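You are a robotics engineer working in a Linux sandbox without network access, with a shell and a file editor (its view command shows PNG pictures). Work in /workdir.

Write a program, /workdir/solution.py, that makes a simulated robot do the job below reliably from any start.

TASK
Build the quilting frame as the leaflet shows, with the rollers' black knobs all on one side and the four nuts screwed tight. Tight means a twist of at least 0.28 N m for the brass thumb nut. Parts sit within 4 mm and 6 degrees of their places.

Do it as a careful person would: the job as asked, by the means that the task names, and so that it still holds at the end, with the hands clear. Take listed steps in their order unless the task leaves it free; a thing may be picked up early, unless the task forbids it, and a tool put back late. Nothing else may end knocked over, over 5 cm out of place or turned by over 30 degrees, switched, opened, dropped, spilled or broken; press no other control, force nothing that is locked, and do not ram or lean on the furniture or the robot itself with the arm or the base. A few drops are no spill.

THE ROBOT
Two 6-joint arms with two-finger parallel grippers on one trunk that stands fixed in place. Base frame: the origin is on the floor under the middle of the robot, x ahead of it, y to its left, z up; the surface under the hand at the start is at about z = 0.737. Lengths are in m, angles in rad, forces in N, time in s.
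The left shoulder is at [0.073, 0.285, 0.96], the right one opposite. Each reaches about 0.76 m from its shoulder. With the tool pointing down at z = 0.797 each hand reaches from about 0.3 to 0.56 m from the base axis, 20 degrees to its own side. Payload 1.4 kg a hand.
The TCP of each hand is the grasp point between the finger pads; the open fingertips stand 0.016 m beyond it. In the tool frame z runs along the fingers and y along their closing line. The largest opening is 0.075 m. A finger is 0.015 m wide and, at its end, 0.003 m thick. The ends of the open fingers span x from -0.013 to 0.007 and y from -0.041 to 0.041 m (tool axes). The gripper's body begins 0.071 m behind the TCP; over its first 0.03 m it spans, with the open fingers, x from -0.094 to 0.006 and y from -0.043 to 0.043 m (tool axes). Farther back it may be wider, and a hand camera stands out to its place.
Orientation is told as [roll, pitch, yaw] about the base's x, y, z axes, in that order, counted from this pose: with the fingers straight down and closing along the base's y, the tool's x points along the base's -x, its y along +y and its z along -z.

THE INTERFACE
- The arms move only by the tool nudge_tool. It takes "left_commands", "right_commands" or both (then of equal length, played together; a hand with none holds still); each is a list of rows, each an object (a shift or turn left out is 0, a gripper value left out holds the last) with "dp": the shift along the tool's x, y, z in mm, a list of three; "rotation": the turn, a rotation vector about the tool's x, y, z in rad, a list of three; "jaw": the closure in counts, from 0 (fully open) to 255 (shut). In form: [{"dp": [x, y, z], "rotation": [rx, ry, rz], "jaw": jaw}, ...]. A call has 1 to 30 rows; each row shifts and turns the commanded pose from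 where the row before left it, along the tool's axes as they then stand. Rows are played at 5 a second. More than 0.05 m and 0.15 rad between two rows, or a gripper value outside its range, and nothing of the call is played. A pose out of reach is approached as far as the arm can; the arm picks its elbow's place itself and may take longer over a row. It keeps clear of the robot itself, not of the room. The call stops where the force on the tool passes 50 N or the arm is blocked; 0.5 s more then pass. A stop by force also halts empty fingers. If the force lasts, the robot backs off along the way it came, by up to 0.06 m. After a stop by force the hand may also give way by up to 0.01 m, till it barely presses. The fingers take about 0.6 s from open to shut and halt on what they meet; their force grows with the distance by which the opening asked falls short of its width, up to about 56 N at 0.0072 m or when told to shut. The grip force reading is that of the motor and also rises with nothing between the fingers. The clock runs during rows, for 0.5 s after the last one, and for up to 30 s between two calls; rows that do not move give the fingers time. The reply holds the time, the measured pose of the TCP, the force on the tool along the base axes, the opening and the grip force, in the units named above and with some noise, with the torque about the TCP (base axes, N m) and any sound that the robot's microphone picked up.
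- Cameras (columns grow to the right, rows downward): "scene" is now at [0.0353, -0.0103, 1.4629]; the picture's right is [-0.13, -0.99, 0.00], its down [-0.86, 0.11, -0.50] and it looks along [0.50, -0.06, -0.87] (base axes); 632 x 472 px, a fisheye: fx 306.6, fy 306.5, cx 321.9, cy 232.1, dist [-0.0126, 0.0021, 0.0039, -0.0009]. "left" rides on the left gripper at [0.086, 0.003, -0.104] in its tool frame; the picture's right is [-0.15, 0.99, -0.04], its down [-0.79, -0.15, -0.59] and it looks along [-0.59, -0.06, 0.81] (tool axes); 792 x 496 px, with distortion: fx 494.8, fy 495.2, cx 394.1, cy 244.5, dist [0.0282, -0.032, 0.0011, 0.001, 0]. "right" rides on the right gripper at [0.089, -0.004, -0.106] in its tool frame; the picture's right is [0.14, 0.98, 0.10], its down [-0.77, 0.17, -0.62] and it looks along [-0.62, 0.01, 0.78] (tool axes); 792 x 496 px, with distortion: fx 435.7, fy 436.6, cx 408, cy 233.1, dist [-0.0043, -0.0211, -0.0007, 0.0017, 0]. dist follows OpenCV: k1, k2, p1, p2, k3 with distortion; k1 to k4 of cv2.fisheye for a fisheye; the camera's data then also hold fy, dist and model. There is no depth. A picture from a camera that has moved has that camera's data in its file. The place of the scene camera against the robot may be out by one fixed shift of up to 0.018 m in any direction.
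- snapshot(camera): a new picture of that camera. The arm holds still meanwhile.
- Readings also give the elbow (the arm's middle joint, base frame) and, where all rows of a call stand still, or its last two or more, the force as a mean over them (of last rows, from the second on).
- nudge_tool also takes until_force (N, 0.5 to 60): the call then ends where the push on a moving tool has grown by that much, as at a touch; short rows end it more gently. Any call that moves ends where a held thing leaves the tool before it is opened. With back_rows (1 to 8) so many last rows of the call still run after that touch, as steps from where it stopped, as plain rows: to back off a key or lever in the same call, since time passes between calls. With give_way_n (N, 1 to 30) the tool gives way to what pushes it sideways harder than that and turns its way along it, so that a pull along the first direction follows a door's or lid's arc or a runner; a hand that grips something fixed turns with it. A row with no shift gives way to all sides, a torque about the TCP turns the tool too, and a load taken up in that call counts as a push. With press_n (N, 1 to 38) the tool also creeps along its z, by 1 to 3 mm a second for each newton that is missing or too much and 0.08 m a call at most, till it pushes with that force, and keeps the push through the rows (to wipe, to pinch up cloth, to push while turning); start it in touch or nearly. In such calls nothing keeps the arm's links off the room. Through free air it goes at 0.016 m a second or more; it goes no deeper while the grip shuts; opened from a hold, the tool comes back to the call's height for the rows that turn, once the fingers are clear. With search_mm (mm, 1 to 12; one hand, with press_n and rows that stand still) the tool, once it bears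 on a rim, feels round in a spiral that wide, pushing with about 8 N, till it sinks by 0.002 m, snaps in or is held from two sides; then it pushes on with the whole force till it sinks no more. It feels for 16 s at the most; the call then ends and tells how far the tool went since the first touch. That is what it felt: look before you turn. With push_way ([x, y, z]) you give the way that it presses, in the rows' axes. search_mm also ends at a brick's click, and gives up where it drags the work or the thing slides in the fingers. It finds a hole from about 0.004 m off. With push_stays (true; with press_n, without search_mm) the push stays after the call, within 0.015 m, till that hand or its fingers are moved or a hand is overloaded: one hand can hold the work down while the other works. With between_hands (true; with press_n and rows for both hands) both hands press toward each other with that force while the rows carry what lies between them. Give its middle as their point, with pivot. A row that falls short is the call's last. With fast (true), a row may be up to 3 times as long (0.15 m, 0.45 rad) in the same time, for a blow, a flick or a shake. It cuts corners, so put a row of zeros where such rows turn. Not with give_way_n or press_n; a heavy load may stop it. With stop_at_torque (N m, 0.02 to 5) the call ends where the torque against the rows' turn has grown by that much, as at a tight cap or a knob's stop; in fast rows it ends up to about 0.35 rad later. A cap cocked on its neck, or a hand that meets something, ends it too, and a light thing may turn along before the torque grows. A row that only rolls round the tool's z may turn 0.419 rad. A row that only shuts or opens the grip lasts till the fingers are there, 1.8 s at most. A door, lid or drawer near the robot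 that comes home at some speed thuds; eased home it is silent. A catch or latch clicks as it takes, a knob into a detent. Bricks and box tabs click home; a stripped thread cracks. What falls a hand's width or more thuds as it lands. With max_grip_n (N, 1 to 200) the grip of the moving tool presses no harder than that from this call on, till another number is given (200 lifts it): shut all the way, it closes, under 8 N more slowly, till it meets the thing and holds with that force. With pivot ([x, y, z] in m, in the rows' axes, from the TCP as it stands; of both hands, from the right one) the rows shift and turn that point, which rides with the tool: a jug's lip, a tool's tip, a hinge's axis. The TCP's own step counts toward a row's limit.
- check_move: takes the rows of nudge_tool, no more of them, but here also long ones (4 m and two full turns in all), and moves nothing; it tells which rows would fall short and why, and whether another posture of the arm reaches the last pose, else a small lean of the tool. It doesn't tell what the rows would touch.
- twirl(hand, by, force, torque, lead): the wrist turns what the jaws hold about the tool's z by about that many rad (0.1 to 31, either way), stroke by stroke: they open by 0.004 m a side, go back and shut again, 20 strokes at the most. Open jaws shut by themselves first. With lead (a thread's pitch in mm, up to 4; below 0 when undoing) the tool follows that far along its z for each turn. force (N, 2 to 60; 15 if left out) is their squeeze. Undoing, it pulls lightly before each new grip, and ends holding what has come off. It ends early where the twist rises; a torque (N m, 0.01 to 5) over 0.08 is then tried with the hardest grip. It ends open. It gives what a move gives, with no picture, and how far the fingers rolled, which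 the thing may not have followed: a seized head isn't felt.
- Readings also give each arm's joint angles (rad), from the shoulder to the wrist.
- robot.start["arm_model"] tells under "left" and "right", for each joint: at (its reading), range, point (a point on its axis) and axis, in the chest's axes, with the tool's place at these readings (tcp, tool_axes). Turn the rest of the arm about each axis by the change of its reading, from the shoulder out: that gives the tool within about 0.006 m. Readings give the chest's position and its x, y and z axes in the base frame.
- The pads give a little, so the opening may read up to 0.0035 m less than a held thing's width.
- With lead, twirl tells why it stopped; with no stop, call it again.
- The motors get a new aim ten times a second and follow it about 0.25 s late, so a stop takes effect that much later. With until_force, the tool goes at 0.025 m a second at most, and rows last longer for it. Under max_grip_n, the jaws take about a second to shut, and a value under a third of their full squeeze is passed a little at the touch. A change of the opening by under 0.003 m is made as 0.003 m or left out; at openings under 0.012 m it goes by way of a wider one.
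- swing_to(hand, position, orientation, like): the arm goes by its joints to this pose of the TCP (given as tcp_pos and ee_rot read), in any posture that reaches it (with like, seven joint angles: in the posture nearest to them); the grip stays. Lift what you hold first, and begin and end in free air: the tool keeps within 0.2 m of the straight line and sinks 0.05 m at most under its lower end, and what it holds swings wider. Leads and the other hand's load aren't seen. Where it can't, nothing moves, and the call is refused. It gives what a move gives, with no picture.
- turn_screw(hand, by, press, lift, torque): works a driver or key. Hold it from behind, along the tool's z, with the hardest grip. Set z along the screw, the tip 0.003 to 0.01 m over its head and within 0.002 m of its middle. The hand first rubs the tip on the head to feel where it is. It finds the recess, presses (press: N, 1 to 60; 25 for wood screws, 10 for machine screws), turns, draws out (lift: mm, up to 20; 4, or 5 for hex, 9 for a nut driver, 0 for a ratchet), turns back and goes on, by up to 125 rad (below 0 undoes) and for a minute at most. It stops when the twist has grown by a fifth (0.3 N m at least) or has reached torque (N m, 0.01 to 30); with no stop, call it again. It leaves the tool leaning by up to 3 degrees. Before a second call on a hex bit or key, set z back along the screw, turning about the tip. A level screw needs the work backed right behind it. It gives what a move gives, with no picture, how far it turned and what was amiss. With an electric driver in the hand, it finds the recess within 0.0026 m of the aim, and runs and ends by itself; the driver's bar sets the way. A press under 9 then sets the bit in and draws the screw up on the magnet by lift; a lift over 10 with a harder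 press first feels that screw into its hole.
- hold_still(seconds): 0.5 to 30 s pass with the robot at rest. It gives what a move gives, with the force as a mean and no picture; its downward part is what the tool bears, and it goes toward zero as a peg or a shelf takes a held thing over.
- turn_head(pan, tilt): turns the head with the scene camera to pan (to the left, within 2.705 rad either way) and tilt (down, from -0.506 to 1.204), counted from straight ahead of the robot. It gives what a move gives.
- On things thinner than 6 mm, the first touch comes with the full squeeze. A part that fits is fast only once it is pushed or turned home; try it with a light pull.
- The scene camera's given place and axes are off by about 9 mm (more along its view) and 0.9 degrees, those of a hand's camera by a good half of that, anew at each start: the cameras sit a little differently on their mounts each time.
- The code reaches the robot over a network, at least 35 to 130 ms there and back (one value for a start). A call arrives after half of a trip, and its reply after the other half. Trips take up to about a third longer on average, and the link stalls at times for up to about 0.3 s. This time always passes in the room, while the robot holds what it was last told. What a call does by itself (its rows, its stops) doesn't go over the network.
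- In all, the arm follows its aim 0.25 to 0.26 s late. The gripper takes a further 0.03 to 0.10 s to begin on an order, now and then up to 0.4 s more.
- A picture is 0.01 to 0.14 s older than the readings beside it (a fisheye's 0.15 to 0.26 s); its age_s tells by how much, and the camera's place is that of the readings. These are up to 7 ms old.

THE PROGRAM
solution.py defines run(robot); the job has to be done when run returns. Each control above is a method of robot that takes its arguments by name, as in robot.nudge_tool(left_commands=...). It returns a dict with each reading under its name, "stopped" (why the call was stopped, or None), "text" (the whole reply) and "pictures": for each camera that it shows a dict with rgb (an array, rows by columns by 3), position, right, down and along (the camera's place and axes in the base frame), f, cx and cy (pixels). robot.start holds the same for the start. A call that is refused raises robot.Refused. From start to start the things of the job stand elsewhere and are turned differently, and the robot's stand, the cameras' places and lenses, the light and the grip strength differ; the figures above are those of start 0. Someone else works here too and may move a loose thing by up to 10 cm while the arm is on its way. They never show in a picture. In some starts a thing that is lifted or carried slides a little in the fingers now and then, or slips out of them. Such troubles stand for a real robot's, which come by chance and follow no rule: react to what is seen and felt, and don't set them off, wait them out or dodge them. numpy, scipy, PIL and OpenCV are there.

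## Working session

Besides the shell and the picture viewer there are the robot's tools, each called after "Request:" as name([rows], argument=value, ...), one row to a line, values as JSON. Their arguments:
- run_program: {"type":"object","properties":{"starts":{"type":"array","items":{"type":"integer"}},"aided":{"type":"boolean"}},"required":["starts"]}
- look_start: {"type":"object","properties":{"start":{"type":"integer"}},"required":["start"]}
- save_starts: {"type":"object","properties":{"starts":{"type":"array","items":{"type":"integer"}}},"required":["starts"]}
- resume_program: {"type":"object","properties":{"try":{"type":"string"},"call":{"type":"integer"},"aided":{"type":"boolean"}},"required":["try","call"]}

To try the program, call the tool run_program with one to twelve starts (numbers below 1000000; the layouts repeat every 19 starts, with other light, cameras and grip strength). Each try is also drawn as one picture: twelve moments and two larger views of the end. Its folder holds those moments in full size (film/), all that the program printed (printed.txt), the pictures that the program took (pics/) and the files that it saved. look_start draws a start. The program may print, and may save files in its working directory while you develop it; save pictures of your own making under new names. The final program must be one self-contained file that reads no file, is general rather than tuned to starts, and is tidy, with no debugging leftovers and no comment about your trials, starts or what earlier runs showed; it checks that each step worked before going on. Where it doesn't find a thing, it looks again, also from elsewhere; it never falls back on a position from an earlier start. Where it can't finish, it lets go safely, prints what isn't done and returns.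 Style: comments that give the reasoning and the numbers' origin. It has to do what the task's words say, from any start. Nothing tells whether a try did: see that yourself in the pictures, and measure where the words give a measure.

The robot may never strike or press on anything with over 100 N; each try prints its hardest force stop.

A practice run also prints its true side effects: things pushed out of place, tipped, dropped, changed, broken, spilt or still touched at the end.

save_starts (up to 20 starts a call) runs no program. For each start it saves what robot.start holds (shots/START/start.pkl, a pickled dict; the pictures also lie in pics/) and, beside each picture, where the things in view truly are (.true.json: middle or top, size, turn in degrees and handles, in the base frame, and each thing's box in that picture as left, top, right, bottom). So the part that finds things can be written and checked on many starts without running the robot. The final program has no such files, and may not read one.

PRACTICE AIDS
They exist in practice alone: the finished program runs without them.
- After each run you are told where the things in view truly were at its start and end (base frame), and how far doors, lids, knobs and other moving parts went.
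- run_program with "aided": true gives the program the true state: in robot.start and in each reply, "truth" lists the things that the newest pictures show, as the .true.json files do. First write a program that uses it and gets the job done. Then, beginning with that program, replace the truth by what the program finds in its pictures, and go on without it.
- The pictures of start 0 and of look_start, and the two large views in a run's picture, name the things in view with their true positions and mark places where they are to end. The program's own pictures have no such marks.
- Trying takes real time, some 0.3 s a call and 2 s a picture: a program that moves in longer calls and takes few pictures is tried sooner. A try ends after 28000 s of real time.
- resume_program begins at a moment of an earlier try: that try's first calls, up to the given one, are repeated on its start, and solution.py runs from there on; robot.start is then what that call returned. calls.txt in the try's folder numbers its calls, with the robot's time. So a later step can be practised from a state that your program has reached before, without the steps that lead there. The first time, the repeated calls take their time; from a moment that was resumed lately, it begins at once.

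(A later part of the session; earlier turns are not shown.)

```bash
cd /workdir && cat src/d_world.py
```

```text
# ------------------------------------------------------------------------------------------
# The estimate of the scene
# ------------------------------------------------------------------------------------------
KIT = dict(board=1, base=1, leg=4, rail=2, roller=3, keeper=2, nut=4)
# A part in its place shows about 0.8 of its edges, one a few mm off 0.65, a wrong place 0.25.
GOOD_MATCH, CLEAR_MATCH = .55, .76


def spread(shift, height, tilt, yaw):
    """Standard deviations of a pose from mm and degrees."""
    return np.array([shift * MM, shift * MM, height * MM, tilt * DEG, tilt * DEG, yaw * DEG])


# How far a part is sought that may have slid between the pads, along the mat, or onto something.
SLIP = np.array([5 * MM, .7 * MM, 5 * MM, 1.5 * DEG, 6 * DEG, 1.5 * DEG])
SHOVE, TUMBLE = spread(8, 0, 0, 4), spread(7, 7, 6, 4)


def root_of(covariance):
    """L with L L' = covariance, leaving out the directions that are fixed."""
    values, vectors = np.linalg.eigh(covariance)
    free = values > 1e-13
    return vectors[:, free] * np.sqrt(values[free])


class World:
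    """Kalman filter over the kit's scale, the head camera's error, both arms' errors and every
    part's pose."""
    SCALE, HEAD = 0, slice(1, 7)

    def __init__(self, link):
        self.link, self.rng = link, np.random.default_rng(0)
        n = len(ARM_ERRORS)
        self.arms = [Arm(link, name, slice(7 + i * n, 7 + (i + 1) * n))
                     for i, name in enumerate(('left', 'right'))]
        kinds = [kind for kind, count in KIT.items() for _ in range(count)]
        first = 7 + 2 * n
        self.bodies = [Body(kind, slice(first + 6 * i, first + 6 * i + 6)) for i, kind in enumerate(kinds)]
        self.board, self.base = self.bodies[:2]
        self.scale, self.head = .965, np.zeros(6)
        self.P = np.diag(np.r_[.03, spread(9, 13, .7, .7), ARM_ERRORS, ARM_ERRORS,
                               np.zeros(6 * len(kinds))] ** 2)

    # --- book-keeping
    @property
    def mm(self):
        """One millimetre of the kit's drawing, in metres."""
        return self.scale * MM

    def known(self, kind=None):
        return [b for b in self.bodies if b.relative is not None and kind in (None, b.kind)]

    def missing(self, kind):
        return [b for b in self.bodies if b.relative is None and b.kind == kind]

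    def on(self, parent, relative):
        """Pose in the base frame of a pose on a part, whose lengths go with the kit's scale."""
        if parent is None:
            return relative
        factor = 1 if isinstance(parent, Arm) else self.scale
        return parent.pose @ pose(relative[:3, :3], relative[:3, 3] * factor)

    def other(self, arm):
        return self.arms[arm is self.arms[0]]

    def where(self, place):
        """A place's pose, moved along with the parts that it rests on."""
        offsets = [(s.part.relative - s.relative)[:3, 3] * [1, 1, 0] for s in place.supports if s.part]
        return self.on(place.parent, shifted(place.relative, np.mean(offsets or [0 * EZ], 0)))

    def floors(self, points):
        """The height of the table, the board or the base under each point."""
        heights = np.full(len(points), self.board.pose[2, 3] - BOARD_SIZE[2] * self.mm)
        for body, size in ((self.board, BOARD_SIZE), (self.base, BASE_SIZE)):
            if body.relative is not None:
                inside = abs(apply(inverse(body.pose), points)) < np.array(size) * self.mm / 2
                heights[inside[:, 0] & inside[:, 1]] = body.pose[2, 3]
        return heights

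    def carrier(self, M):
        """The base or the board, whichever a loose part at M moves with."""
        return self.base if self.floors([M[:3, 3]])[0] > self.board.pose[2, 3] + .01 else self.board

    def rest(self, kind, M):
        """M lowered or raised till a part there rests on what is under most of it."""
        points = apply(M, SKINS[kind] * self.scale)
        return shifted(M, EZ * (np.median(self.floors(points)) - points[:, 2].min()))

    def propped(self, part, M):
        """M raised and tilted till a long part there rests on the low things under it."""
        points, eye = apply(M, SKINS[part.kind] * self.scale), M[:3, 3] + 5 * EZ
        depth = cast([b for b in self.known() if b is not part], eye, points - eye)[0]
        tops, floors = eye[2] + depth * (points[:, 2] - eye[2]), self.floors(points)
        needed = np.where(abs(tops - floors) < .045, tops, floors) - points[:, 2]
        axis, middle = M[:3, LONG_AXIS[part.kind]], points.mean(0)
        lift, slope = min(((needed - (points - middle) @ axis * slope).max(), slope) for slope in np.arange(-.6, .61, .02))
        return shifted(turned(M, np.arctan(slope) * np.cross(axis, EZ), middle), lift * EZ)

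    def refresh(self):
        for arm in self.arms:
            arm.pose = arm.fingers.pose = arm.true_pose(arm.q)
        for body in self.known():
            body.pose, body.scale = self.on(body.parent, body.relative), self.scale

    def put(self, body, parent, M, deviations):
        """Believe that a body is at M, carried by parent; deviations are in the parent's axes."""
        self.refresh()
        relative = M if parent is None else inverse(parent.pose) @ M
        factor = self.scale if isinstance(parent, Body) else 1
        self.forget(body)
        body.parent, body.relative = parent, pose(relative[:3, :3], relative[:3, 3] / factor)
        self.loosen(body, deviations)
        self.refresh()

    def forget(self, body):
        body.parent = body.relative = None
        self.P[body.slot, :] = self.P[:, body.slot] = 0

    def loosen(self, body, deviations):
        self.P[body.slot, body.slot] += np.diag(np.square(deviations))

    def change(self, x):
        self.scale += x[self.SCALE]
        self.head = self.head + x[self.HEAD]
        for arm in self.arms:
            arm.errors = arm.errors + x[arm.slot]
        for body in self.known():
            body.relative = nudged(body.relative, x[body.slot])
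        self.refresh()

    def save(self):
        return (self.scale, self.head, self.P.copy(), [a.errors for a in self.arms],
                [(b.parent, b.relative, b.marks) for b in self.bodies])

    def restore(self, saved):
        self.scale, self.head, P, errors, beliefs = saved
        self.P = P.copy()
        for arm, e in zip(self.arms, errors):
            arm.errors = e
        for body, belief in zip(self.bodies, beliefs):
            body.parent, body.relative, body.marks = belief
        self.refresh()

    # --- how the state moves what a picture shows
    def twist(self, thing):
        """Twist of an arm's or a body's origin for each state."""
        J = np.zeros((6, len(self.P)))
        if isinstance(thing, Arm):
            J[:, thing.slot] = thing.error_jacobian()
            return J
        axes = np.eye(3)
        if thing.parent is not None:
            axes, r = thing.parent.pose[:3, :3], thing.pose[:3, 3] - thing.parent.pose[:3, 3]
            J = lever(r) @ self.twist(thing.parent)
            if isinstance(thing.parent, Body):
                J[:3, self.SCALE] += r / self.scale
        if thing.slot:
            J[:, thing.slot] = lever(np.zeros(3), axes)
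        return J

    def aim_camera(self, picture):
        """Set a picture's true pose; returns its twist for each state."""
        arm = picture.arm
        if arm is None:
            picture.pose = picture.read @ nudged(np.eye(4), self.head)
            J = np.zeros((6, len(self.P)))
            J[:, self.HEAD] = lever(np.zeros(3), picture.read[:3, :3])
            return J
        picture.pose = arm.pose @ nudged(arm.camera, arm.errors[CAMERA])
        J = lever(picture.pose[:3, 3] - arm.pose[:3, 3]) @ self.twist(arm)
        J[:, arm.slot][:, CAMERA] = lever(np.zeros(3), arm.pose[:3, :3])
        return J

    def scenery(self, picture):
        """All that can show in a picture; the arms are rough blocks that only hide things."""
        bodies = self.known() + [DECK_SCREEN]
        for arm in self.arms:
            if arm is picture.arm or arm.held:
                bodies.append(arm.fingers)
            if arm is picture.arm:
                continue
            joints = arm.chain(arm.q)[1]
            hand = Body('robot', solids=[box([-40, 0, -140 if arm.held else -90], [120, 140, 220], UNKNOWN),
                                         box([60, 0, -115], [100, 50, 50], UNKNOWN)])
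            hand.pose = arm.pose
            bodies.append(hand)
            for a, b in zip(joints[1:4], joints[2:5]):
                limb = Body('robot', solids=[box([0, 0, 0], [norm(b - a) / MM + 90, 100, 100], UNKNOWN)])
                limb.pose = pose(Rotation.align_vectors([b - a], [EX])[0].as_matrix(), (a + b) / 2)
                bodies.append(limb)
        return bodies

    def predict(self, picture, scenery, wanted):
        """The edges of the wanted bodies, and their pixel shifts for each state."""
        camera = self.aim_camera(picture)
        edges = Edges(picture, scenery, wanted)
        motion = np.zeros((len(edges.body), 2, len(self.P)))
        for i in np.unique(edges.body):
            body, k = scenery[i], edges.body == i
            r, slope = edges.points[k] - body.pose[:3, 3], edges.slope[k]
            relative = self.twist(body) - lever(body.pose[:3, 3] - picture.pose[:3, 3]) @ camera
            motion[k] = np.concatenate([slope, np.cross(r[:, None], slope)], 2) @ relative
            if body.slot:
                motion[k, :, self.SCALE] += np.einsum('nij,nj->ni', slope, r) / self.scale
        return edges, motion

    def fit(self, picture, scenery, wanted, attempt=0):
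        """One Kalman update from the edges of the wanted bodies; sets their marks."""
        L = root_of(self.P)
        z = np.zeros(L.shape[1])  # the change so far, in units of the prior's spread
        for body in wanted:
            body.marks = 0.0, 0.0, 0.0
        for stage in ('wide', 'rough', 'fine')[0 if attempt else 1:]:
            edges, motion = self.predict(picture, scenery, wanted)
            if len(motion) < 8:
                self.change(-L @ z)
                return
            if stage == 'wide':
                step = edges.search(picture, motion @ L, self.rng, signed=attempt % 2)
            else:
                A = np.einsum('ni,nij->nj', edges.normals, motion) @ L
                sigmas = np.array([4, 3, 2.5, 2, 1.5] if stage == 'rough' else [2, 1.5, 1.2, 1.2])
                sigmas = sigmas * (.6 if picture.fisheye else 1)
                offsets, weights = edges.candidates(picture, int(2.5 * sigmas[0]) + 1)
                step = np.zeros(len(z))
                for i, sigma in enumerate(sigmas):
                    found, belief = nearest_edges(offsets, weights, A @ step, sigma)
                    if stage == 'fine' and i >= 2:
                        belief = belief * self.judge(scenery, edges, belief)
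                    # Neighbouring points share their errors, so none counts as better than 2 px.
                    w = belief / max(sigma, 2.0) ** 2
                    information = A.T @ (A * w[:, None]) + np.eye(len(z))
                    step = np.linalg.solve(information, A.T @ (w * found) - z)
            z = z + step
            self.change(L @ step)
        self.P = L @ np.linalg.solve(information, L.T)
        self.aim_camera(picture)

    @staticmethod
    def judge(scenery, edges, belief):
        """Rate each body by the share of its edges found, and say which points to trust.  A bar
        that is off lengthwise still shows its long edges, so its worst direction counts too."""
        trusted = np.zeros(len(belief), bool)
        for i in np.unique(edges.body):
            body, k = scenery[i], edges.body == i
            strength = edges.strength[k]
            ways = np.einsum('ni,nij->nj', edges.normals[k], edges.slope[k]) @ body.pose[:3, :3]
            weight = strength[:, None] * ways ** 2 / (ways ** 2).sum(1, keepdims=True)
            share = belief[k] @ strength / strength.sum()
            worst = ((belief[k] @ weight + 2 * share) / (weight.sum(0) + 2)).min()
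            # A nearly right shape still finds 45 % of its faint edges and 70 % of its clear ones.
            body.marks = (share + 2 * worst) / 3, strength.sum(), (belief[k] - .45 - .25 * strength).sum()
            trusted[k] = body.match > GOOD_MATCH - .1
        return trusted

    def fit_best(self, picture, scenery, wanted, tries):
        """Fit from where the bodies are believed to be; unless that is convincing, also from
        wide searches.  Leaves the best fit, or no change if none is any good; returns its match."""
        before, best = self.save(), None
        for attempt in range(tries + 1):
            self.restore(before)
            self.fit(picture, scenery, wanted, attempt)
            seen = sum(b.seen for b in wanted)
            score = sum(b.match * b.seen for b in wanted) / (seen + 1)
            if best is None or score > best[0]:
                best = score, self.save(), [b.marks for b in wanted]
            if best[0] > CLEAR_MATCH or seen == 0:
                break
        self.restore(best[1] if best[0] > GOOD_MATCH - .12 else before)
        for body, marks in zip(wanted, best[2]):
            body.marks = marks
        return best[0]

    # --- looking
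    def snapshot(self, arm=None):
        name = arm.name if arm else 'scene'
        picture = Picture(self.link.call('snapshot', camera=name)['pictures'][name], arm)
        if arm:
            arm.read(picture.read)
            arm.fingers.solids = finger_shapes(arm.opening)
        self.refresh()
        self.aim_camera(picture)
        return picture

    def doubt(self, body):
        """Roughly how far a body's ends may be from where they are believed, in m."""
        variance = np.diag(self.P)[body.slot]
        return np.sqrt(variance[:3].sum() + .06 ** 2 * variance[3:].sum())

    def age(self, arm, loaded):
        """Between pictures half of an arm's remainder fades and a new share comes in; a larger
        one if the hand presses on something, which bends the arm by a millimetre or two."""
        k = np.arange(len(self.P))[arm.slot][REMAINDER]
        arm.errors = arm.errors.copy()
        arm.errors[REMAINDER] /= 2
        self.P[k, :] /= 2
        self.P[:, k] /= 2
        self.P[k, k] += ARM_ERRORS[REMAINDER] ** 2 * (6 if loaded else .75) + arm.errors[REMAINDER] ** 2
        self.refresh()

    def family(self, body):
        return [b for b in self.known() if body in (b, b.parent)]

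    def absorb(self, picture, suspects=None, loaded=False):
        """Update everything from a picture.  The camera is fixed first, on what is well known,
        then each doubtful part is sought by itself.  suspects: for parts that may have slipped
        or been moved, how far to seek them unless they show clearly where they were."""
        scenery, arm, suspects = self.scenery(picture), picture.arm, suspects or {}
        if arm:
            self.age(arm, loaded)
            match = self.fit_best(picture, scenery, [arm.fingers], 0 if arm.calibrated else 8)
            arm.calibrated |= match > GOOD_MATCH
        else:
            self.P[self.HEAD, self.HEAD] += np.diag(spread(.5, .5, .1, .1) ** 2)
        groups = [self.family(b) for b in self.known()[1:] if b in suspects or self.doubt(b) > 3 * MM]
        steady = [b for b in self.known() if not any(b in group for group in groups)]
        self.fit_best(picture, scenery, steady, 3)
        for group in groups:
            before = self.save()
            match = self.fit_best(picture, scenery, group, 3)
            if group[0] in suspects and match < CLEAR_MATCH:
                stayed = self.save()
                self.restore(before)
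                self.loosen(group[0], suspects[group[0]])
                if self.fit_best(picture, scenery, group, 8) < max(match + .13, GOOD_MATCH):
                    self.restore(stayed)
        self.aim_camera(picture)

    def look(self, arm=None, suspects=None, loaded=False):
        picture = self.snapshot(arm)
        self.absorb(picture, suspects, loaded)
        return picture
```

```bash
cd /workdir && cat src/e_find.py
```

```text
# ------------------------------------------------------------------------------------------
# Finding things whose place is unknown
# ------------------------------------------------------------------------------------------
TABLE_HEIGHT = .737  # as told, to within a centimetre or so; the filter refines it


class PlanView:
    """A picture redrawn as seen from above on a level plane; rows go along y, columns along x."""
    CELL = 2 * MM

    def __init__(self, picture, middle, half):
        x, y = np.meshgrid(*(np.arange(-h, h, self.CELL) for h in half))
        points = np.stack([x, y, 0 * x], -1) + middle
        pixels = picture.project(points)
        shown = picture.inside(pixels, 2) & ((points - picture.pose[:3, 3]) @ picture.pose[:3, 2] > .03)
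        shown[:2, :2] |= not shown.any()
        window = np.ix_(shown.any(1), shown.any(0))
        self.points, self.shown = points[window], shown[window]
        self.colours = cv2.blur(picture.colours(pixels[window]), (3, 3))

    def sweep(self, image, yaws, rate):
        """Best rating and its yaw for each cell; rate sees the image with that yaw along its rows."""
        h, w = image.shape[:2]
        best, best_yaw = np.full((h, w), -np.inf, np.float32), np.zeros((h, w))
        for yaw in yaws:
            c, s = abs(np.cos(yaw)), abs(np.sin(yaw))
            size = int(w * c + h * s) + 2, int(w * s + h * c) + 2
            A = cv2.getRotationMatrix2D((w / 2, h / 2), yaw / DEG, 1)
            A[:, 2] += (np.array(size) - (w, h)) / 2
            rating = rate(cv2.warpAffine(image, A, size, borderMode=cv2.BORDER_REPLICATE))
            rating = cv2.warpAffine(rating, A, (w, h), flags=cv2.INTER_LINEAR | cv2.WARP_INVERSE_MAP)
            best_yaw[rating > best] = yaw
            best = np.maximum(best, rating)
        return np.where(self.shown, best, -np.inf), best_yaw

    def peaks(self, rating, yaws, count):
        tops = np.argwhere((rating == cv2.dilate(rating, np.ones((13, 13)))) & (rating > 0))
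        tops = sorted(map(tuple, tops), key=lambda cell: -rating[cell])[:count]
        return [(rating[cell], self.points[cell], yaws[cell]) for cell in tops]


def slid(image, dx, dy):
    """The image's values at an offset, in cells, from each cell."""
    return np.roll(image, (-round(dy), -round(dx)), (0, 1))


def strangeness(colours, ground):
    """From 0 to 1, how unlike the ground about it each cell of a ground is, by the measure of
    that ground's own grain."""
    residual = colours - np.median(colours[ground], 0)
    odd = ((residual / [.08, .08, .4]) ** 2).sum(2)
    for _ in range(3):
        weight = (ground / (1 + (odd / 8) ** 2))[..., None]
        residual = colours - cv2.blur(weight * colours, (45, 45)) / (cv2.blur(weight, (45, 45))[..., None] + 1e-9)
        grain = np.cov(residual[ground].T, aweights=weight[ground][:, 0]) + np.diag([.006, .006, .03]) ** 2
        odd = (residual @ np.linalg.inv(grain) * residual).sum(2)
    return odd / (odd + 16)


def kin(colours, material, slack):
    """Whether colours, counted from the mat's, are about as near to a material's as to any other."""
    colours = np.minimum(colours, COLOURS[BRASS][1])
    misses = {m: norm((colours - c) * [1, 1, .2], axis=-1) for m, c in COLOURS.items()}
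    return misses[material] < np.min(list(misses.values()), 0) + slack


def rate_oblong(image, length, width):
    """How much more an image holds in a rectangle of this size (cells) than beside it and than
    beyond its ends; the grain, a rim or a shadow's edge goes on there."""
    along, across = int(length * .48) * 2 + 1, int(width * .45) * 2 + 1
    strips, caps = cv2.blur(image, (along, 3)), cv2.blur(image, (7, across))
    sides = sum(slid(strips, 0, k * (width / 2 + 6)) for k in (-1, 1))
    ends = sum(slid(caps, k * (length / 2 + 7), 0) for k in (-1, 1))
    return cv2.blur(image, (along, across)) - .3 * np.maximum(sides, ends) - .1 * (sides + ends)


# Length and width (mm) of what stands out of each part as it lies.
FOOTPRINTS = dict(rail=(BAR_LENGTH, RAIL_HEIGHT), keeper=(BAR_LENGTH, BAR_WIDTH - 2), leg=(LEG_BODY + TENON, LEG_SIDE),
                  roller=(ROLLER_BODY - 20, ROLLER_DIAMETER), nut=(NUT_DIAMETER, NUT_DIAMETER))
# The ways it can lie: its turn, and how far its footprint's middle then is from its origin (mm).
ATTITUDES = dict(
    leg=[(k * np.pi / 2 * EY, k * (LEG_BODY - TENON / 2) / 2) for k in (1, -1)],
    rail=[(k * np.pi / 2 * EX, 0) for k in (0, 1, -1, 2)],
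    keeper=[(k * np.pi / 2 * EX, 0) for k in (0, 1)],
    roller=[(k * np.pi * EZ, 0) for k in (0, 1)],
    nut=[(k * np.pi * EX, 0) for k in (0, 1)])
BARS = 'keeper', 'rail'
PROOF = 8  # evidence of a find: wrong ones stay under 7, a part in full view has 15 to 80, a nut 10


class Finder:
    """Proposes poses from a plan view and lets the filter's edge fit judge them."""

    def __init__(self, world, seats):
        self.world, self.seats = world, seats  # seats: the holders' and the frame's places
        self.mat_colours, self.newest = {}, (None, None)

    def colour_at(self, picture, body, points, material=None):
        """The median colour that shows at some of a body's points; NaN if most are out of sight."""
        scenery, eye = self.world.scenery(picture), picture.pose[:3, 3]
        points = apply(body.pose, points * self.world.scale)
        depth, owner, materials, _ = cast(scenery, eye, points - eye)
        own = owner // 100 == scenery.index(body)
        pixels = picture.project(points[own | (depth > 1) if material is None else own & (materials == material)])
        pixels = pixels[picture.inside(pixels)]
        return np.median(picture.colours(pixels[None])[0], 0) if len(pixels) > len(points) / 4 else np.full(3, np.nan)

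    def knob_shows(self, picture, roller):
        """A roller's edges are much alike either way round.  But its knob is darker than the other
        end, where that can be seen, and by 0.5 to 1.5 than the cloth."""
        solid = roller.solids[-1]
        knob, cloth, plain = (self.colour_at(picture, roller, k * solid.middle + .7 * (solid.corners - solid.middle))[2]
                              for k in (1, 0, -1))
        return knob < cloth - .3 and not plain < knob

    def right_colour(self, picture, body):
        """Whether what shows in a body's place has its colour."""
        if body.kind == 'roller' and not self.knob_shows(picture, body):
            return False
        if picture.arm not in self.mat_colours:
            return True
        material = body.solids[0].material
        colour = self.colour_at(picture, body, .7 * SKINS[body.kind], material)
        return kin(colour - self.mat_colours[picture.arm], material, .02)

    def unexplained(self, picture):
        """A plan view at half a lying part's height, how strange each of its cells looks, and
        where a ground should show.  Also notes the mat's colour, which tells the camera's cast."""
        w, eye = self.world, picture.pose[:3, 3]
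        view = PlanView(picture, w.board.pose[:3, 3] + .006 * EZ, (.33, .66))
        _, owner, _, normal = cast(w.scenery(picture), eye, view.points.reshape(-1, 3) - eye)
        owner = np.where(view.shown.ravel() & (normal[:, 2] > .9), owner, 0).reshape(view.shown.shape)
        strange, bare = np.zeros(owner.shape), np.zeros(owner.shape, bool)
        for which in (-1, 1, 100):  # the table, the mat, the base
            ground = cv2.erode(np.uint8(owner == which), np.ones((3, 3))) > 0
            if ground.sum() > 500:
                strange, bare = strange + ground * strangeness(view.colours, ground), bare | ground
                if which == 1:
                    self.mat_colours[picture.arm] = np.median(view.colours[ground], 0)
        return view, strange, bare

    def board(self, picture):
        """The blue mat is colder than the table around it and than the base on it."""
        w, view = self.world, PlanView(picture, [.5, 0, TABLE_HEIGHT + BOARD_SIZE[2] * MM], (.4, .8))

        def rate(warmth):
            def total(length, width):
                size = tuple(int(v * w.mm / view.CELL / 2) * 2 + 1 for v in (length, width))
                return cv2.blur(warmth, size, borderType=cv2.BORDER_REPLICATE) * length * width, length * width
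            (outer, n2), (mat, n1) = total(BOARD_SIZE[0] + 30, BOARD_SIZE[1] + 30), total(*BOARD_SIZE[:2])
            base, n0 = total(*BASE_SIZE[:2])
            base = slid(base, BASE_X * w.mm / view.CELL, 0)
            return (outer - mat) / (n2 - n1) + base / n0 - 2 * (mat - base) / (n1 - n0)

        warmth = view.colours[..., :2].sum(2)
        warmth = np.clip(warmth - np.percentile(warmth[view.shown], 2), 0, .45)
        for _, point, yaw in view.peaks(*view.sweep(warmth, np.arange(-20, 21, 1.5) * DEG, rate), 3):
            before = w.save()
            w.put(w.board, None, flat(point, yaw), spread(10, 10, 0, 2))
            w.put(w.base, w.board, w.on(w.board, flat([BASE_X * MM, 0, BASE_SIZE[2] * MM])), spread(4, 0, 0, 1))
            if w.fit_best(picture, w.scenery(picture), [w.board, w.base], 9) > GOOD_MATCH:
                return True
            w.restore(before)
        return False

    def proposals(self, picture, kind):
        """Spots and yaws at which something like a part shows, the likeliest first."""
        w = self.world
        if self.newest[0] is not picture:
            self.newest = picture, self.unexplained(picture)
        view, strange, bare = self.newest[1]
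        if picture.arm not in self.mat_colours:
            return []
        coloured = kin(view.colours - self.mat_colours[picture.arm], SHAPES[kind][0].material, .06)
        image = np.float32(np.where(bare, strange * (.5 + .5 * coloured), .25))
        length, width = np.array(FOOTPRINTS[kind]) * w.mm / view.CELL
        rating, yaws = view.sweep(image, np.arange(0, np.pi, 4.5 / length), lambda i: rate_oblong(i, length, width))
        # Far from the board it is more likely the leaflet or the floor that looks strange.
        away = box_distance(apply(inverse(w.board.pose), view.points.reshape(-1, 3)), *w.board.bounds)
        rating = rating - np.clip(4 * (away - .05), 0, .3).reshape(rating.shape)
        return [(point, yaw) for value, point, yaw in view.peaks(rating, yaws, 30) if value > .2]

    def explained(self, point):
        """Whether a part is known to lie at a point."""
        return any(box_distance(apply(inverse(b.pose), [point]) / b.scale, *b.bounds)[0] < .006
                   for b in self.world.known()[2:])

    def share_in_view(self, picture, kind, M):
        return picture.inside(picture.project(apply(M, SKINS[kind] * self.world.scale)), 0).mean()

    def lying(self, picture, kind, point, yaw, attitude):
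        """The pose of a part that lies on the ground, if its footprint's middle shows at a point."""
        w, eye, (vector, offset) = self.world, picture.pose[:3, 3], attitude
        M = pose(turn(yaw * EZ) @ turn(vector), point)
        for _ in range(2):  # slide along the ray to the height at which it rests
            middle = eye + (point - eye) * (M[2, 3] - eye[2]) / (point[2] - eye[2])
            M = w.rest(kind, pose(M[:3, :3], middle - turn(yaw * EZ)[:, 0] * offset * w.mm))
        return M

    def guesses(self, picture, body, point, yaw):
        """For each way of lying: the body, its pose, and that pose's spread."""
        w, kind = self.world, body.kind
        for M in (self.lying(picture, kind, point, yaw, attitude) for attitude in ATTITUDES[kind]):
            leans = np.ptp(w.floors(apply(M, SKINS[kind] * w.scale))) > MM  # across the board's or the base's rim
            if self.share_in_view(picture, kind, M) > .9 or body.relative is not None:
                yield body, M, spread(5, .5 + 3 * leans, 6 * leans, 2.5 * (kind != 'nut'))

    def wild_guesses(self, picture, body, point, yaw):
        """The same for a part that has tumbled: a nut may stand on its rim, and a long part may
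        lie on something that is known, or about a centimetre high on something that is not."""
        w, kind = self.world, body.kind
        if kind == 'nut':
            for yaw in np.arange(8) * np.pi / 4:
                yield body, self.lying(picture, kind, point, yaw, (np.pi / 2 * EX, 0)), spread(5, .5, 3, 12)
            return
        for M in (self.lying(picture, kind, point, yaw, attitude) for attitude in ATTITUDES[kind]):
            poses = [shifted(M, .01 * EZ)]
            for slide in (0, .015, -.015):
                N = w.propped(body, shifted(M, slide * turn(yaw * EZ)[:, 0]))
                if all(abs(difference(N, other) / TUMBLE)[2:].max() > 1.5 for other in [M, *poses]):
                    poses.append(N)
            yield from ((body, N, TUMBLE) for N in poses if self.share_in_view(picture, kind, N) > .9)

    def choose(self, picture, guesses, needed):
        """Adopt the guess with the most evidence, if that is more than needed; returns its body."""
        w, chosen = self.world, None
        before = best = w.save()
        for body, M, deviations in list(guesses):
            w.restore(before)
            w.put(body, w.carrier(M), M, deviations)
            w.fit_best(picture, w.scenery(picture), [body], 6 if deviations[3] else 3)
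            print('         try', body.kind, M[:3, 3].round(3).tolist(), np.round(body.marks, 2).tolist(), self.right_colour(picture, body))
            if body.match > GOOD_MATCH - .05 and body.evidence > needed and self.right_colour(picture, body):
                chosen, best, needed = body, w.save(), body.evidence + 2  # the likelier guesses come first
        w.restore(best)
        w.aim_camera(picture)
        return chosen

    def seated(self, picture, kind):
        """Seek missing parts at the free seats for their kind."""
        w = self.world
        # A roller can lie farther along its cradle, and a nut farther down its stud.
        deviations = 1e-3 * np.array([3 if kind == 'roller' else .5, .5, 4 if kind == 'nut' else .3, 0, 0, 20])
        for M in (w.where(seat) for seat in self.seats if seat.kind == kind):
            free = all(norm((b.pose - M)[:3, 3]) > .02 for b in w.known(kind))
            if free and w.missing(kind) and self.share_in_view(picture, kind, M) > .6:
                self.choose(picture, [(w.missing(kind)[0], M @ flat(0 * EZ, yaw), deviations) for yaw in (0, np.pi)], PROOF)

    def parts(self, picture, proof=PROOF, tumbled=()):
        """Seek all missing parts in a hand's picture; those of some kinds may have tumbled.  In some
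        light the two kinds of bar look much alike, so both are tried wherever one of them may lie."""
        w, tried = self.world, []
        for kind in tumbled:
            self.seated(picture, kind)
        for kind in (kind for kind in FOOTPRINTS if w.missing(kind)):
            alike, needed = BARS if kind in BARS else (kind,), proof / (2 if kind == 'nut' else 1)
            spots = (spot for spot in self.proposals(picture, kind) if not self.explained(spot[0])
                     and all(kinds != alike or norm(spot[0] - point) > .01 for kinds, point in tried))
            for point, yaw in itertools.islice(spots, len(w.missing(kind)) + 2):
                tried.append((alike, point))
                bodies = [w.missing(k)[0] for k in alike if w.missing(k) and w.missing(kind)]
                guesses = [guess for body in bodies for guess in self.guesses(picture, body, point, yaw)
                           if body.kind in tumbled or guess[1][2, 2] > -.5]  # a rail on its teeth looks like a keeper
                found = self.choose(picture, guesses, needed)
                for body in [found] if found else bodies:
                    if body.kind in tumbled and not (found and found.match > CLEAR_MATCH):
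                        self.choose(picture, self.wild_guesses(picture, body, point, yaw),
                                    self.surpassing(found) if found else 1.3 * needed)

    @staticmethod
    def surpassing(part):
        """The evidence that it takes to overturn what is believed of a part."""
        return 1.3 * max(part.evidence, 0) + PROOF / 2

    def review(self, picture, part):
        """From close by, make sure on which face a bar or a nut lies."""
        if part.kind in (*BARS, 'nut'):
            guesses = self.guesses(picture, part, part.pose[:3, 3], yaw_of(part.pose))
            self.choose(picture, guesses, self.surpassing(part))
```

```bash
cd /workdir && cat src/f_plan.py
```

```text
# ------------------------------------------------------------------------------------------
# Clearance
# ------------------------------------------------------------------------------------------
def skin(corners, spacing):
    """Points all over the faces of a block."""
    C = np.reshape(corners, (2, 2, 2, 3))
    weights = []
    for axis in range(3):
        count = int(norm(np.diff(C, axis=axis), axis=3).max() / spacing) + 2
        weights.append(np.linspace([1, 0], [0, 1], count))
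    grid = np.einsum('ia,jb,kc,abcx->ijkx', *weights, C)
    outer = np.ones(grid.shape[:3], bool)
    outer[1:-1, 1:-1, 1:-1] = False
    return grid[outer]


def hand_balls(arm):
    """The shut hand as balls: middles, radii with 2 mm to spare, and which way each moves as the
    jaws open."""
    fingers = [skin(s.corners, (5 + 2 * (i % 3)) * MM) for i, s in enumerate(finger_shapes(0)[:6])]
    palm = skin(box([-44, 0, -72], [102, 86, 20], UNKNOWN).corners, 9 * MM)
    balls = [[-44, 0, z, 36 if z > -170 else 55] for z in range(-100, -261, -20)]   # motors
    balls += [[x, arm.side * x / 15, -120, 7] for x in range(-10, 81, 10)]          # camera's stalk
    balls += [[90, arm.side * 6, -121, 13], [*apply(arm.camera, [0, 0, -.015]) / MM, 9]]
    balls = np.array(balls) * MM
    points = np.vstack([*fingers, palm, balls[:, :3]])
    radii = np.r_[np.zeros(len(points) - len(balls)), balls[:, 3]]
    sides = np.concatenate([np.full(len(f), 1 if i > 2 else -1) for i, f in enumerate(fingers)])
    return points, radii + 2 * MM, np.r_[sides, np.zeros(len(points) - len(sides))]


SKINS = {kind: np.vstack([skin(box(s.middle / MM, 2 * s.half / MM, UNKNOWN).corners, 10 * MM)
                          for s in solids if s.material != HOLE])
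         for kind, solids in SHAPES.items() if kind != 'board'}


def box_distance(points, middle, half, axis=None):
    """Signed distance to a box, or to the cylinder about one of its axes."""
    d = abs(points - middle)
    if axis is None:
        d = d - half
    else:
        d = np.c_[d[:, axis] - half[axis], np.hypot(d[:, axis - 1], d[:, axis - 2]) - half[axis - 1]]
    return np.sqrt((d.clip(0) ** 2).sum(1)) + d.max(1).clip(None, 0)


def limb_gap(points, radii, limbs):
    """Least distance from some balls to limbs, each given by its two ends and its radius."""
    gaps = []
    for a, b, radius in limbs:
        share = np.clip((points - a) @ (b - a) / ((b - a) @ (b - a)), 0, 1)
        gaps.append((norm(points - a - share[:, None] * (b - a), axis=1) - radii).min() - radius)
    return min(gaps)


# ------------------------------------------------------------------------------------------
# Planning
# ------------------------------------------------------------------------------------------
FAR = .04            # clearances beyond this make no difference
ASKEW = 12 * DEG     # the most that leaves the higher pad 3 mm of a keeper bar's side
NUT_OPENING = .042   # leaves 8 mm on each side of a nut while the hand swings back


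class Grip:
    """The tool's pose on a part, the width between the pads, the opening to come with, and the
    angle by which the pads lean against the part's faces."""

    def __init__(self, relative, width, opening, cost, askew=0.0):
        self.relative, self.width, self.opening = relative, width, opening
        self.cost, self.askew = cost, askew


class Place:
    """Where a part can be put: on a parent, entered from so many mm above.  A part that is set
    down on an edge then falls over to its landing."""

    def __init__(self, kind, parent, relative, entry=0, supports=(), landing=None):
        self.kind, self.parent, self.relative = kind, parent, relative
        self.entry, self.supports, self.landing = entry, supports, landing or self
        self.part, self.tight = None, False

    @property
    def done(self):
        return self.tight if self.kind == 'nut' else self.part is not None


def symmetries(kind):
    """The turns of a part about its origin that make no difference to the frame."""
    round_about = np.arange(24) * 15 * DEG
    vectors = dict(leg=np.outer(round_about[::6], EZ), rail=[0 * EZ, np.pi * EZ],
                   keeper=[0 * EZ, np.pi * EZ, np.pi * EX, np.pi * EY],
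                   roller=np.outer(round_about, EX), nut=np.outer(round_about, EZ))[kind]
    return [pose(turn(v)) for v in vectors]


def pinches(kind, awkward):
    """Where pads can take a part: closing line, middle (mm), width, room to add, and cost."""
    angles = np.arange(12) * 15 * DEG
    if kind == 'leg':
        return ([(way, [0, 0, z], LEG_SIDE, 22, (66 - z) / 100) for way in (EX, EY) for z in (66, 60, 52)]
                + [(turn(a * EZ) @ EX, [0, 0, LEG_BODY + 22], 7.5, 24, 1.0) for a in angles])
    if kind == 'roller':
        return [(turn(a * EX) @ EY, [x, 0, 0], ROLLER_DIAMETER, 13, abs(x - 8) / 60)
                for a in angles for x in (-32, 8, 48)]
    if kind == 'nut':
        return ([(turn(a * EZ) @ EX, [0, 0, 0], NUT_DIAMETER, room, 9 / room - .5) for a in angles for room in (18, 8)]
                + [(EZ, [0, 0, 0], NUT_HEIGHT, 18, 1.0)])
    height = RAIL_HEIGHT if kind == 'rail' else KEEPER_HEIGHT
    found = [(way, [x, 0, 0], width, room, (x / 40) ** 2 + 6 / room - .3) for x in (-55, -21, 0, 21, 55)
             for way, width in ((EY, BAR_WIDTH), (EZ, height)) for room in (20, 9)
             if x or kind == 'keeper' or not awkward and way is EY]  # a rail has a notch at x = 0
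    if kind == 'rail' and awkward:  # lengthwise by a tooth: for a rail that lies far and crosswise
        found += [(EX, [x, 0, z], size, 8, .5 + abs(x) / 50 + z / 15)
                  for x, size in teeth(BAR_LENGTH, NOTCH_PITCH, NOTCH_WIDTH) for z in (7, 17)]
    return found


class Planner:
    """Chooses arms, grips and ways so that all is in reach and nothing gets touched."""

    def __init__(self, world):
        self.world = world
        self.balls = {arm: hand_balls(arm) for arm in world.arms}
        self.memo = {}  # results that hold while nothing moves

    def once(self, function, arm, M, *more):
        key = (function.__name__, arm.side, (M.round(3) + 0.0).tobytes(), *more)
        if key not in self.memo:
            self.memo[key] = function(arm, M, *more)
        return self.memo[key]

    def gap(self, points, radii, skip=(), lead=0.0):
        """Least distance from some balls to the parts, the table, the leaflet and the robot's deck.
        The robot keeps a hand's aim off its deck, so there the aim's lead counts too."""
        w = self.world
        local = apply(inverse(w.board.pose), points)
        d = np.minimum.reduce([
            local[:, 2] + BOARD_SIZE[2] * w.mm,
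            box_distance(points, DECK.middle, DECK.half) - lead,
            box_distance(local, [.55, 0, 0], [.3, .45, .26]),        # the leaflet stands in here
            box_distance(points, [-.04, 0, 1], [.06, .06, .6], 2)])  # the head's mast
        gap = min(FAR, (d - radii).min())
        radii = np.broadcast_to(radii, len(points))
        lowest = (points[:, 2] - radii).min()
        for body in w.known():
            top = apply(body.pose, body.bounds[0] * w.scale)[2] + abs(body.pose[2, :3]) @ body.bounds[1]
            if body in skip or isinstance(body.parent, Arm) or lowest > top + gap:
                continue
            local = apply(inverse(body.pose), points) / w.scale
            near = box_distance(local, *body.bounds) * w.scale - radii < gap
            for solid in body.solids if near.any() else ():
                if solid.material != HOLE:
                    d = box_distance(local[near], solid.middle, solid.half, solid.axis)
                    gap = min(gap, (d * w.scale - radii[near]).min())
        return gap

    def hand_gap(self, arm, q, M, opening, skip=(), load=None, wary=True):
        """Clearance of a hand at M and of its load, from all things and both arms.  wary: allow
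        for an error of 0.03 rad about the fingertips, and for an aim that leads by 2 cm."""
        points, radii, sides = self.balls[arm]
        radii = radii + wary * .03 * norm(points - EZ * FINGER_TIP * MM, axis=1)
        points = points + np.outer(sides * opening / 2, EY)
        outer = (points[:, 2] > -.09) | (points[:, 0] > 0)  # all but the wrist itself
        if load:
            carried = apply(load.relative, SKINS[load.kind] * self.world.scale)
            points, radii = np.vstack([points, carried]), np.r_[radii, np.zeros(len(carried))]
            outer = np.r_[outer, np.ones(len(carried), bool)]
        points = apply(M, points)
        gap = self.gap(points, radii, skip, wary * .02)
        other = self.world.other(arm)
        own, far = arm.chain(q)[1], other.chain(other.q)[1]
        own_limbs = [(own[1] - .1 * EZ, own[1], .07), (own[1], own[2], .055)]
        far_limbs = [(far[1] - .1 * EZ, far[2], .07), (far[2], far[3], .07), (far[3], far[4], .07),
                     (far[4], other.pose[:3, 3], .08), (far[5], apply(other.pose, other.camera[:3, 3]), .04)]
        # The robot stops when the axes of two links come within 12 cm; these radii keep 15.
        links = np.linspace(own[1:5], own[2:], 6).reshape(-1, 3)
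        return min(gap, limb_gap(points[outer], radii[outer], own_limbs + far_limbs), limb_gap(links, .08, far_limbs))

    def strain(self, arm, M, rise, margin=.07):
        """Cost of working at M for the joints, with room to rise; infinite if out of reach."""
        if M[2, 2] > -.2 or arm.room(arm.solve(shifted(M, .03 * unit(arm.points[1] - M[:3, 3])))) < -.15:
            return np.inf
        room = arm.room(arm.reach(M))
        if room > 0 and rise:
            room = min(room, arm.room(arm.reach(shifted(M, rise * EZ))) + .03)
        return (max(0, .3 - room) / .2) ** 2 if room > margin else np.inf

    def crowding(self, arm, M, opening, rise, skip=(), slack=0.0, wary=True):
        """Cost of the nearness of things at M and above; infinite if something is in the way."""
        q, gaps = arm.reach(M), []
        for height in (0, .006, rise / 2, rise, .05):
            gaps.append(self.hand_gap(arm, q, shifted(M, height * EZ), opening, skip, wary=wary))
            if gaps[-1] < -slack:
                return np.inf
        eye = apply(M, arm.camera[:3, 3]) + .02 * EZ
        blind = cast([DECK_SCREEN], eye, [apply(M, PADS) - eye])[0][0] < 1
        # What lies under the fingertips is always near, so judge by the gaps higher up.
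        return .6 * max(0, 1 - gaps[1] / .006) + .6 * max(0, 1 - gaps[-1] / .02) + .8 * blind

    def squeeze(self, arm, M, opening, rise):
        """Like crowding, but the hand may use up its margins, at a price."""
        cost = self.crowding(arm, M, opening, rise, wary=False)
        return cost if cost == np.inf else cost - min(0, self.hand_gap(arm, arm.reach(M), M, opening)) / .004

    def grips(self, kind, M, awkward=False):
        """All grips worth trying on a part that lies at M.  The awkward ones, by the fingers' very
        ends, by a tooth or askew, will do to lay a part down elsewhere but not to fit it."""
        mm, found = self.world.mm, []
        corners = np.vstack([s.corners for s in SHAPES[kind]]) * self.world.scale
        for way, middle, width, room, cost in pinches(kind, awkward):
            middle, down, opening = np.array(middle) * mm, -M[2, :3], width * mm + room * MM
            lean, tooth = abs(down @ way), way is EX and kind == 'rail'
            if lean > (.9 if kind == 'roller' else .6):
                continue
            down = unit(down - (down @ way) * way)
            # The fingertips end 3 mm short of the part's underside, or of a notch's floor.
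            extent = corners - middle
            if kind != 'nut' and abs(down[LONG_AXIS[kind]]) < .7:
                extent[:, LONG_AXIS[kind]] = 0
            floor = (extent @ down).max() - 3 * MM - tooth * (down[2] < -.7) * (RAIL_HEIGHT - NOTCH_DEPTH) * mm
            floor = min(floor, apply(M, middle)[2] - self.world.floors(apply(M, [middle]))[0] - 2.5 * MM)
            styles = [(min(floor, 9 * MM if kind == 'roller' else FINGER_TIP * MM), 0, cost)]
            if awkward and room < 10:
                styles.append((min(floor, (extent @ down).min() + 8 * MM), 0, cost + .6))
                styles += [(floor - opening / 2 * np.sin(ASKEW), k * ASKEW, cost + 1.5) for k in (-1, 1) if not tooth]
            for (depth, askew, cost), y, tilt in itertools.product(
                    styles, (way, -way), np.arange(-30, 76, 2.5 if tooth else 7.5) * DEG):
                z = turn(-y * tilt) @ down
                x = np.cross(y, z)
                lowest = FINGER_TIP * (z @ down) + max(FINGER_FRONT * (x @ down), -3 * (x @ down))
                # The pad's middle over the stretch that meets the part goes onto the part's middle.
                pad = 2 * MM * x + max(0, FINGER_TIP * MM - 2 * MM - depth) * z
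                p = middle - pad + (pad @ down + depth - lowest * MM) * down
                relative = turned(pose(np.c_[x, y, z], p), askew * np.cross(way, down), middle + depth * down)
                # A tilt of about 15 degrees lets the camera see a whole bar, and under a nut.
                found.append(Grip(relative, width * mm, opening, cost + (tilt - 15 * DEG) ** 2 + lean ** 2, abs(askew)))
        return found

    def goals(self, place):
        M = self.world.where(place)
        return [M @ S for S in symmetries(place.kind)]

    def picks(self, part, awkward=False):
        """(cost, arm, grip) of each grip on a part that is in reach, the cheapest first."""
        margin = .04 if awkward else .07
        options = [(grip.cost + self.once(self.strain, arm, part.pose @ grip.relative, .025, margin), arm, grip)
                   for grip in self.grips(part.kind, part.pose, awkward) for arm in self.world.arms]
        return sorted((option for option in options if option[0] < np.inf), key=by_cost)

    def transfer(self, part, place, limit=np.inf, awkward=None):
        """The cheapest (cost, arm, grip) that takes a part to a place in one grip, or None.
        awkward: the picks to choose from, if not just the ordinary ones."""
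        best, goals, rise = None, self.goals(place), place.entry * self.world.mm + .012
        for cost, arm, grip in awkward or self.picks(part):
            if cost >= limit:
                break
            M = part.pose @ grip.relative
            cost += self.once(self.squeeze if awkward else self.crowding, arm, M, grip.opening, .025)
            ends = [goal @ grip.relative for goal in goals if cost < limit]
            ends = [(cost + self.once(self.strain, arm, M, rise) + (1 + M[2, 2]) / 2, M) for M in ends]
            for total, M in sorted(ends, key=by_cost):
                if total < limit:
                    total += self.once(self.crowding, arm, M, grip.opening, rise, (part,))
                if total < limit:
                    limit, best = total - .05, (total, arm, grip)  # smaller gains are not worth seeking
        return best

    def best_turn(self, arm, place, opening):
        """Which of its symmetries suits the part in a hand best at a place; None if none does."""
        M, rise = self.world.where(place), place.entry * self.world.mm + .012
        grip, best = inverse(arm.held.relative), (np.inf, None)
        for S in symmetries(place.kind):
            cost = self.strain(arm, M @ S @ grip, rise, .03) + np.arccos(-(M @ S @ grip)[2, 2]) ** 2
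            if cost < best[0]:
                cost += self.crowding(arm, M @ S @ grip, opening, rise, slack=.005)
            if cost < best[0]:
                best = cost, S
        return best[1]

    def free_spots(self, part, arms, roll, lean):
        """Places on the mat or the base to lay a part down, the handiest for these arms first.  It
        is to lie rolled by an angle about its x axis, but may be let go at a lean from there."""
        w, spots = self.world, []

        def place(M, landing=None):
            relative = inverse(w.carrier(M).pose) @ M
            return Place(part.kind, w.carrier(M), pose(relative[:3, :3], relative[:3, 3] / w.scale), landing=landing)

        yaws = np.arange(-150, 181, 30) if roll or lean.any() else [0] if part.kind == 'nut' else np.arange(-60, 91, 30)
        for x, y, yaw in itertools.product(np.arange(-.13, .14, .026), np.arange(-.35, .26, .025), yaws):
            M = w.on(w.board, pose(turn(yaw * DEG * EZ) @ turn(roll * EX), [x, y, 0]))
            ways, along = [M[:2, 3] - arm.foot for arm in arms], M[:2, 2 if part.kind in ('leg', 'nut') else 0]
            spots.append((sum(((norm(way) - .42) / .12) ** 2 + 1 - (unit(way) @ along) ** 2 for way in ways), M))
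        tried = []
        for _, M in sorted(spots, key=by_cost):
            M = w.rest(part.kind, M)
            around = apply(M, SKINS[part.kind] * w.scale)
            if any(norm(difference(M, N) * [1, 1, 1, .06, .06, .06]) < .05 for N in tried):
                continue
            socket = norm(abs(apply(inverse(w.base.pose), around)[:, :2]) / w.mm - [SOCKET_X, SOCKET_Y], axis=1).min()
            if socket > 45 and np.ptp(w.floors(around)) < MM and self.gap(around + .012 * EZ, 0, (part,)) > .0115:
                tried.append(M)
                # A part that is nearly flat is let go 6 mm high, which the lower finger needs to open.
                # A steep one is set on its edge, or it would stay on the pad; that takes a shallow grip.
                tipped = shifted(w.rest(part.kind, M @ pose(turn(lean))), (.006 if norm(lean) < .7 else .001) * EZ)
                yield place(tipped, place(M)) if lean.any() else place(M)

    def relay(self, part, place, spots, limit):
        """The cheapest (cost, arm, grip, spot) to pass a part on by way of some spot, or None.
        A spot from which it takes yet more steps is dear, the more so the less upright."""
        best, picks, actual = None, self.picks(part, awkward=True), part.pose
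        for spot in spots if picks else ():
            first = self.transfer(part, spot, limit, picks)
            if first:
                part.pose = self.world.where(spot.landing)
                second = self.transfer(part, place, limit - first[0]) or [20 - 10 * part.pose[2, 2]]
                part.pose = actual
                if first[0] + second[0] < limit:
                    best = (first[0] + second[0], *first[1:], spot)
                    limit = best[0] - .2
                if second[0] < .7:
                    break
        return best

    def pushes(self, part):
        """How the fingers' straight edges can slide a part: direction, where the fingertips start,
        and whether that is in a notch."""
        w, M = self.world, part.pose
        points, middle = apply(M, SKINS[part.kind] * w.scale), apply(M, part.bounds[0] * w.scale)
        axis = M[:3, LONG_AXIS[part.kind]] * [1, 1, 0] + 1e-6 * EX
        for angle in np.arange(0, 360, 30 if part.kind == 'nut' else 180) * DEG:
            way = turn(angle * EZ) @ unit(axis)
            behind = middle + way * (((points - middle) @ way).min() - .007)
            yield way, np.r_[behind[:2], points[:, 2].min() + .004], False
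            if part.kind == 'rail' and M[2, 2] > -.5:
                notch = middle + (NOTCH_PITCH * way + 10 * M[:3, 2]) * w.mm
                yield way, np.r_[notch[:2], points[:, 2].max() - .002], True

    def shove(self, part):
        """For a part that no grip can take: the cheapest (cost, arm, hand's pose, shift, in a notch)
        that slides it to where one can, or None."""
        best, limit, actual = None, np.inf, part.pose
        core = apply(actual, SKINS[part.kind] * self.world.scale - 3 * MM * np.sign(SKINS[part.kind]))
        for way, point, notch in self.pushes(part):
            hands = []
            for arm, lean in itertools.product(self.world.arms, np.arange(-60, 61, 7.5) * DEG):
                # Tilted by half their wedge's angle, the fingers sink deepest into a notch.
                M = tool_pose(0 * EZ, np.arctan2(-way[1], -way[0]), notch * 22 * DEG, lean)
                corner = apply(M, np.array([FINGER_FRONT, 0, FINGER_TIP]) * MM) - abs(np.sin(lean)) * 3 * MM * EZ
                M = shifted(M, point - corner)
                if self.strain(arm, M, .03) < np.inf:
                    hands.append((lean ** 2 + self.crowding(arm, M, 0, .03, (part,) * notch, wary=False), arm, M))
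            for shift in np.outer(np.arange(1, 9) * .02, way):
                if self.gap(core + shift, 0, (part,)) < 0:
                    break
                hands = [(cost, arm, M) for cost, arm, M in hands
                         if cost + self.strain(arm, shifted(M, shift), .03) < limit
                         and self.hand_gap(arm, arm.reach(M), shifted(M, shift), 0, (part,), wary=False) > 0]
                if hands:
                    cost, arm, M = min(((cost + self.strain(arm, M, .03) + 15 * norm(shift), arm, M)
                                        for cost, arm, M in hands), key=by_cost)
                    part.pose = shifted(actual, shift)
                    cost += self.easiest(part, limit - cost)
                    part.pose = actual
                    if cost < limit:
                        best, limit = (cost, arm, M, shift, notch), cost
        return best

    def easiest(self, part, limit):
        """Cost of the easiest grip on a part; infinite if there is none within a limit."""
        least = np.inf
        for cost, arm, grip in self.picks(part, awkward=True):
            if cost < min(least, limit) - .3:
                least = min(least, cost + self.once(self.squeeze, arm, part.pose @ grip.relative, grip.opening, .025))
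        return least

    def strokes(self, nut, seat):
        """How to turn a nut down to its seat: arm, tilt, and the yaws at which a stroke begins and
        ends.  Far studs take a tilted hand, which keeps the elbow bent enough to steer well."""
        best = (-np.inf, None)
        for arm, tilt in itertools.product(self.world.arms, np.arange(10, 56, 5) * DEG):
            out, run = seat[:2, 3] - arm.foot, []
            for yaw in np.arctan2(out[1], out[0]) + np.arange(-100, 101, 5) * DEG:
                M = self.nut_grip(seat, yaw, tilt)
                strain = self.strain(arm, M, .012)
                if strain > 1.2 or self.hand_gap(arm, arm.reach(M), M, NUT_OPENING, (nut,)) < 0:
                    run = []
                    continue
                run = [(start, max(worst, strain)) for start, worst in run] + [(yaw, strain)]
                for start, worst in run[:-8]:
                    merit = np.log(yaw - start) - .6 * worst - .3 * tilt
                    if merit > best[0]:
                        best = merit, (arm, tilt, yaw, start)
        if best[1] is None:
            raise Trouble('no hand can turn a nut on this stud')
        return best[1]

    def nut_grip(self, nut_pose, yaw, tilt):
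        """The fingertips' lowest corners 3.5 mm above a nut's underside, beside its axis."""
        M = tool_pose([0, 0, 0], yaw, tilt)
        pad, corner = apply(M, [PADS, np.array([FINGER_FRONT, 0, FINGER_TIP]) * MM])
        bottom = nut_pose[:3, 3] - EZ * NUT_HEIGHT / 2 * self.world.mm
        return shifted(M, bottom - [pad[0], pad[1], corner[2] - 3.5 * MM])

    def way(self, arm, goal):
        """Joint readings that lead to a true pose clear of everything: up, across and down, no
        higher than needed, so that a part that slips has less far to fall."""
        ends = [arm.q, arm.reach(goal, .02)]
        if ends[1] is None:
            raise NoWay(f'the {arm.name} arm does not reach {goal[:3, 3].round(3)}')
        poses = [arm.true_pose(q) for q in ends]
        least = min(0, *(self.hand_gap(arm, q, M, arm.opening, load=arm.held) for q, M in zip(ends, poses)))
        best = (-np.inf, None)
        for height, inward in itertools.product((0, .1, .14, .18, .22, .27, .33), (0, .07)):
            corners = [self.raised(arm, q, M, self.world.board.pose[2, 3] + height, inward * bool(height))
                       for q, M in zip(ends, poses)]
            path, worst = self.eased(arm, [ends[0], *corners, ends[1]]), 0
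            for q in path:
                M = arm.true_pose(q)
                gap = self.hand_gap(arm, q, M, arm.opening, load=arm.held)
                # The arm cuts corners at speed: 25 mm to spare, less only near the ends.
                spare = min(.025, *(.25 * norm(difference(M, end) * [1, 1, 1, .15, .15, .15]) for end in poses))
                worst = min(worst, gap + .004 - spare) if gap > least - .003 else -np.inf
                if worst <= best[0]:
                    break
            if worst > best[0]:
                best = worst, path
            if worst >= 0:
                break
        if best[1] is None:
            raise NoWay(f'no free way for the {arm.name} arm')
        return best[1]

    @staticmethod
    def raised(arm, q, M, height, inward):
        """The posture with the tool lifted to a height; by the shoulder alone if out of reach."""
        out = np.r_[M[:2, 3] - arm.foot, 0]
        rise = max(0, height - M[2, 3])
        lifted = arm.reach(shifted(M, rise * EZ - inward * unit(out) * np.sign(norm(out) - .38)))
        return q - np.eye(6)[1] * min(rise / norm(out), q[1]) if lifted is None else lifted

    @staticmethod
    def eased(arm, corners):
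        """Rows through some postures, at most about 28 mm apart and shorter toward each end."""
        path = []
        for a, b in zip(corners, corners[1:]):
            length = max(norm(arm.chain(a)[0][:3, 3] - arm.chain(b)[0][:3, 3]), .25 * abs(b - a).max())
            count = int(np.ceil(length / .018))
            path += [a + (b - a) * (1 - np.cos(np.pi * (i + 1) / count)) / 2 for i in range(count)]
        return path or [corners[-1]]
```

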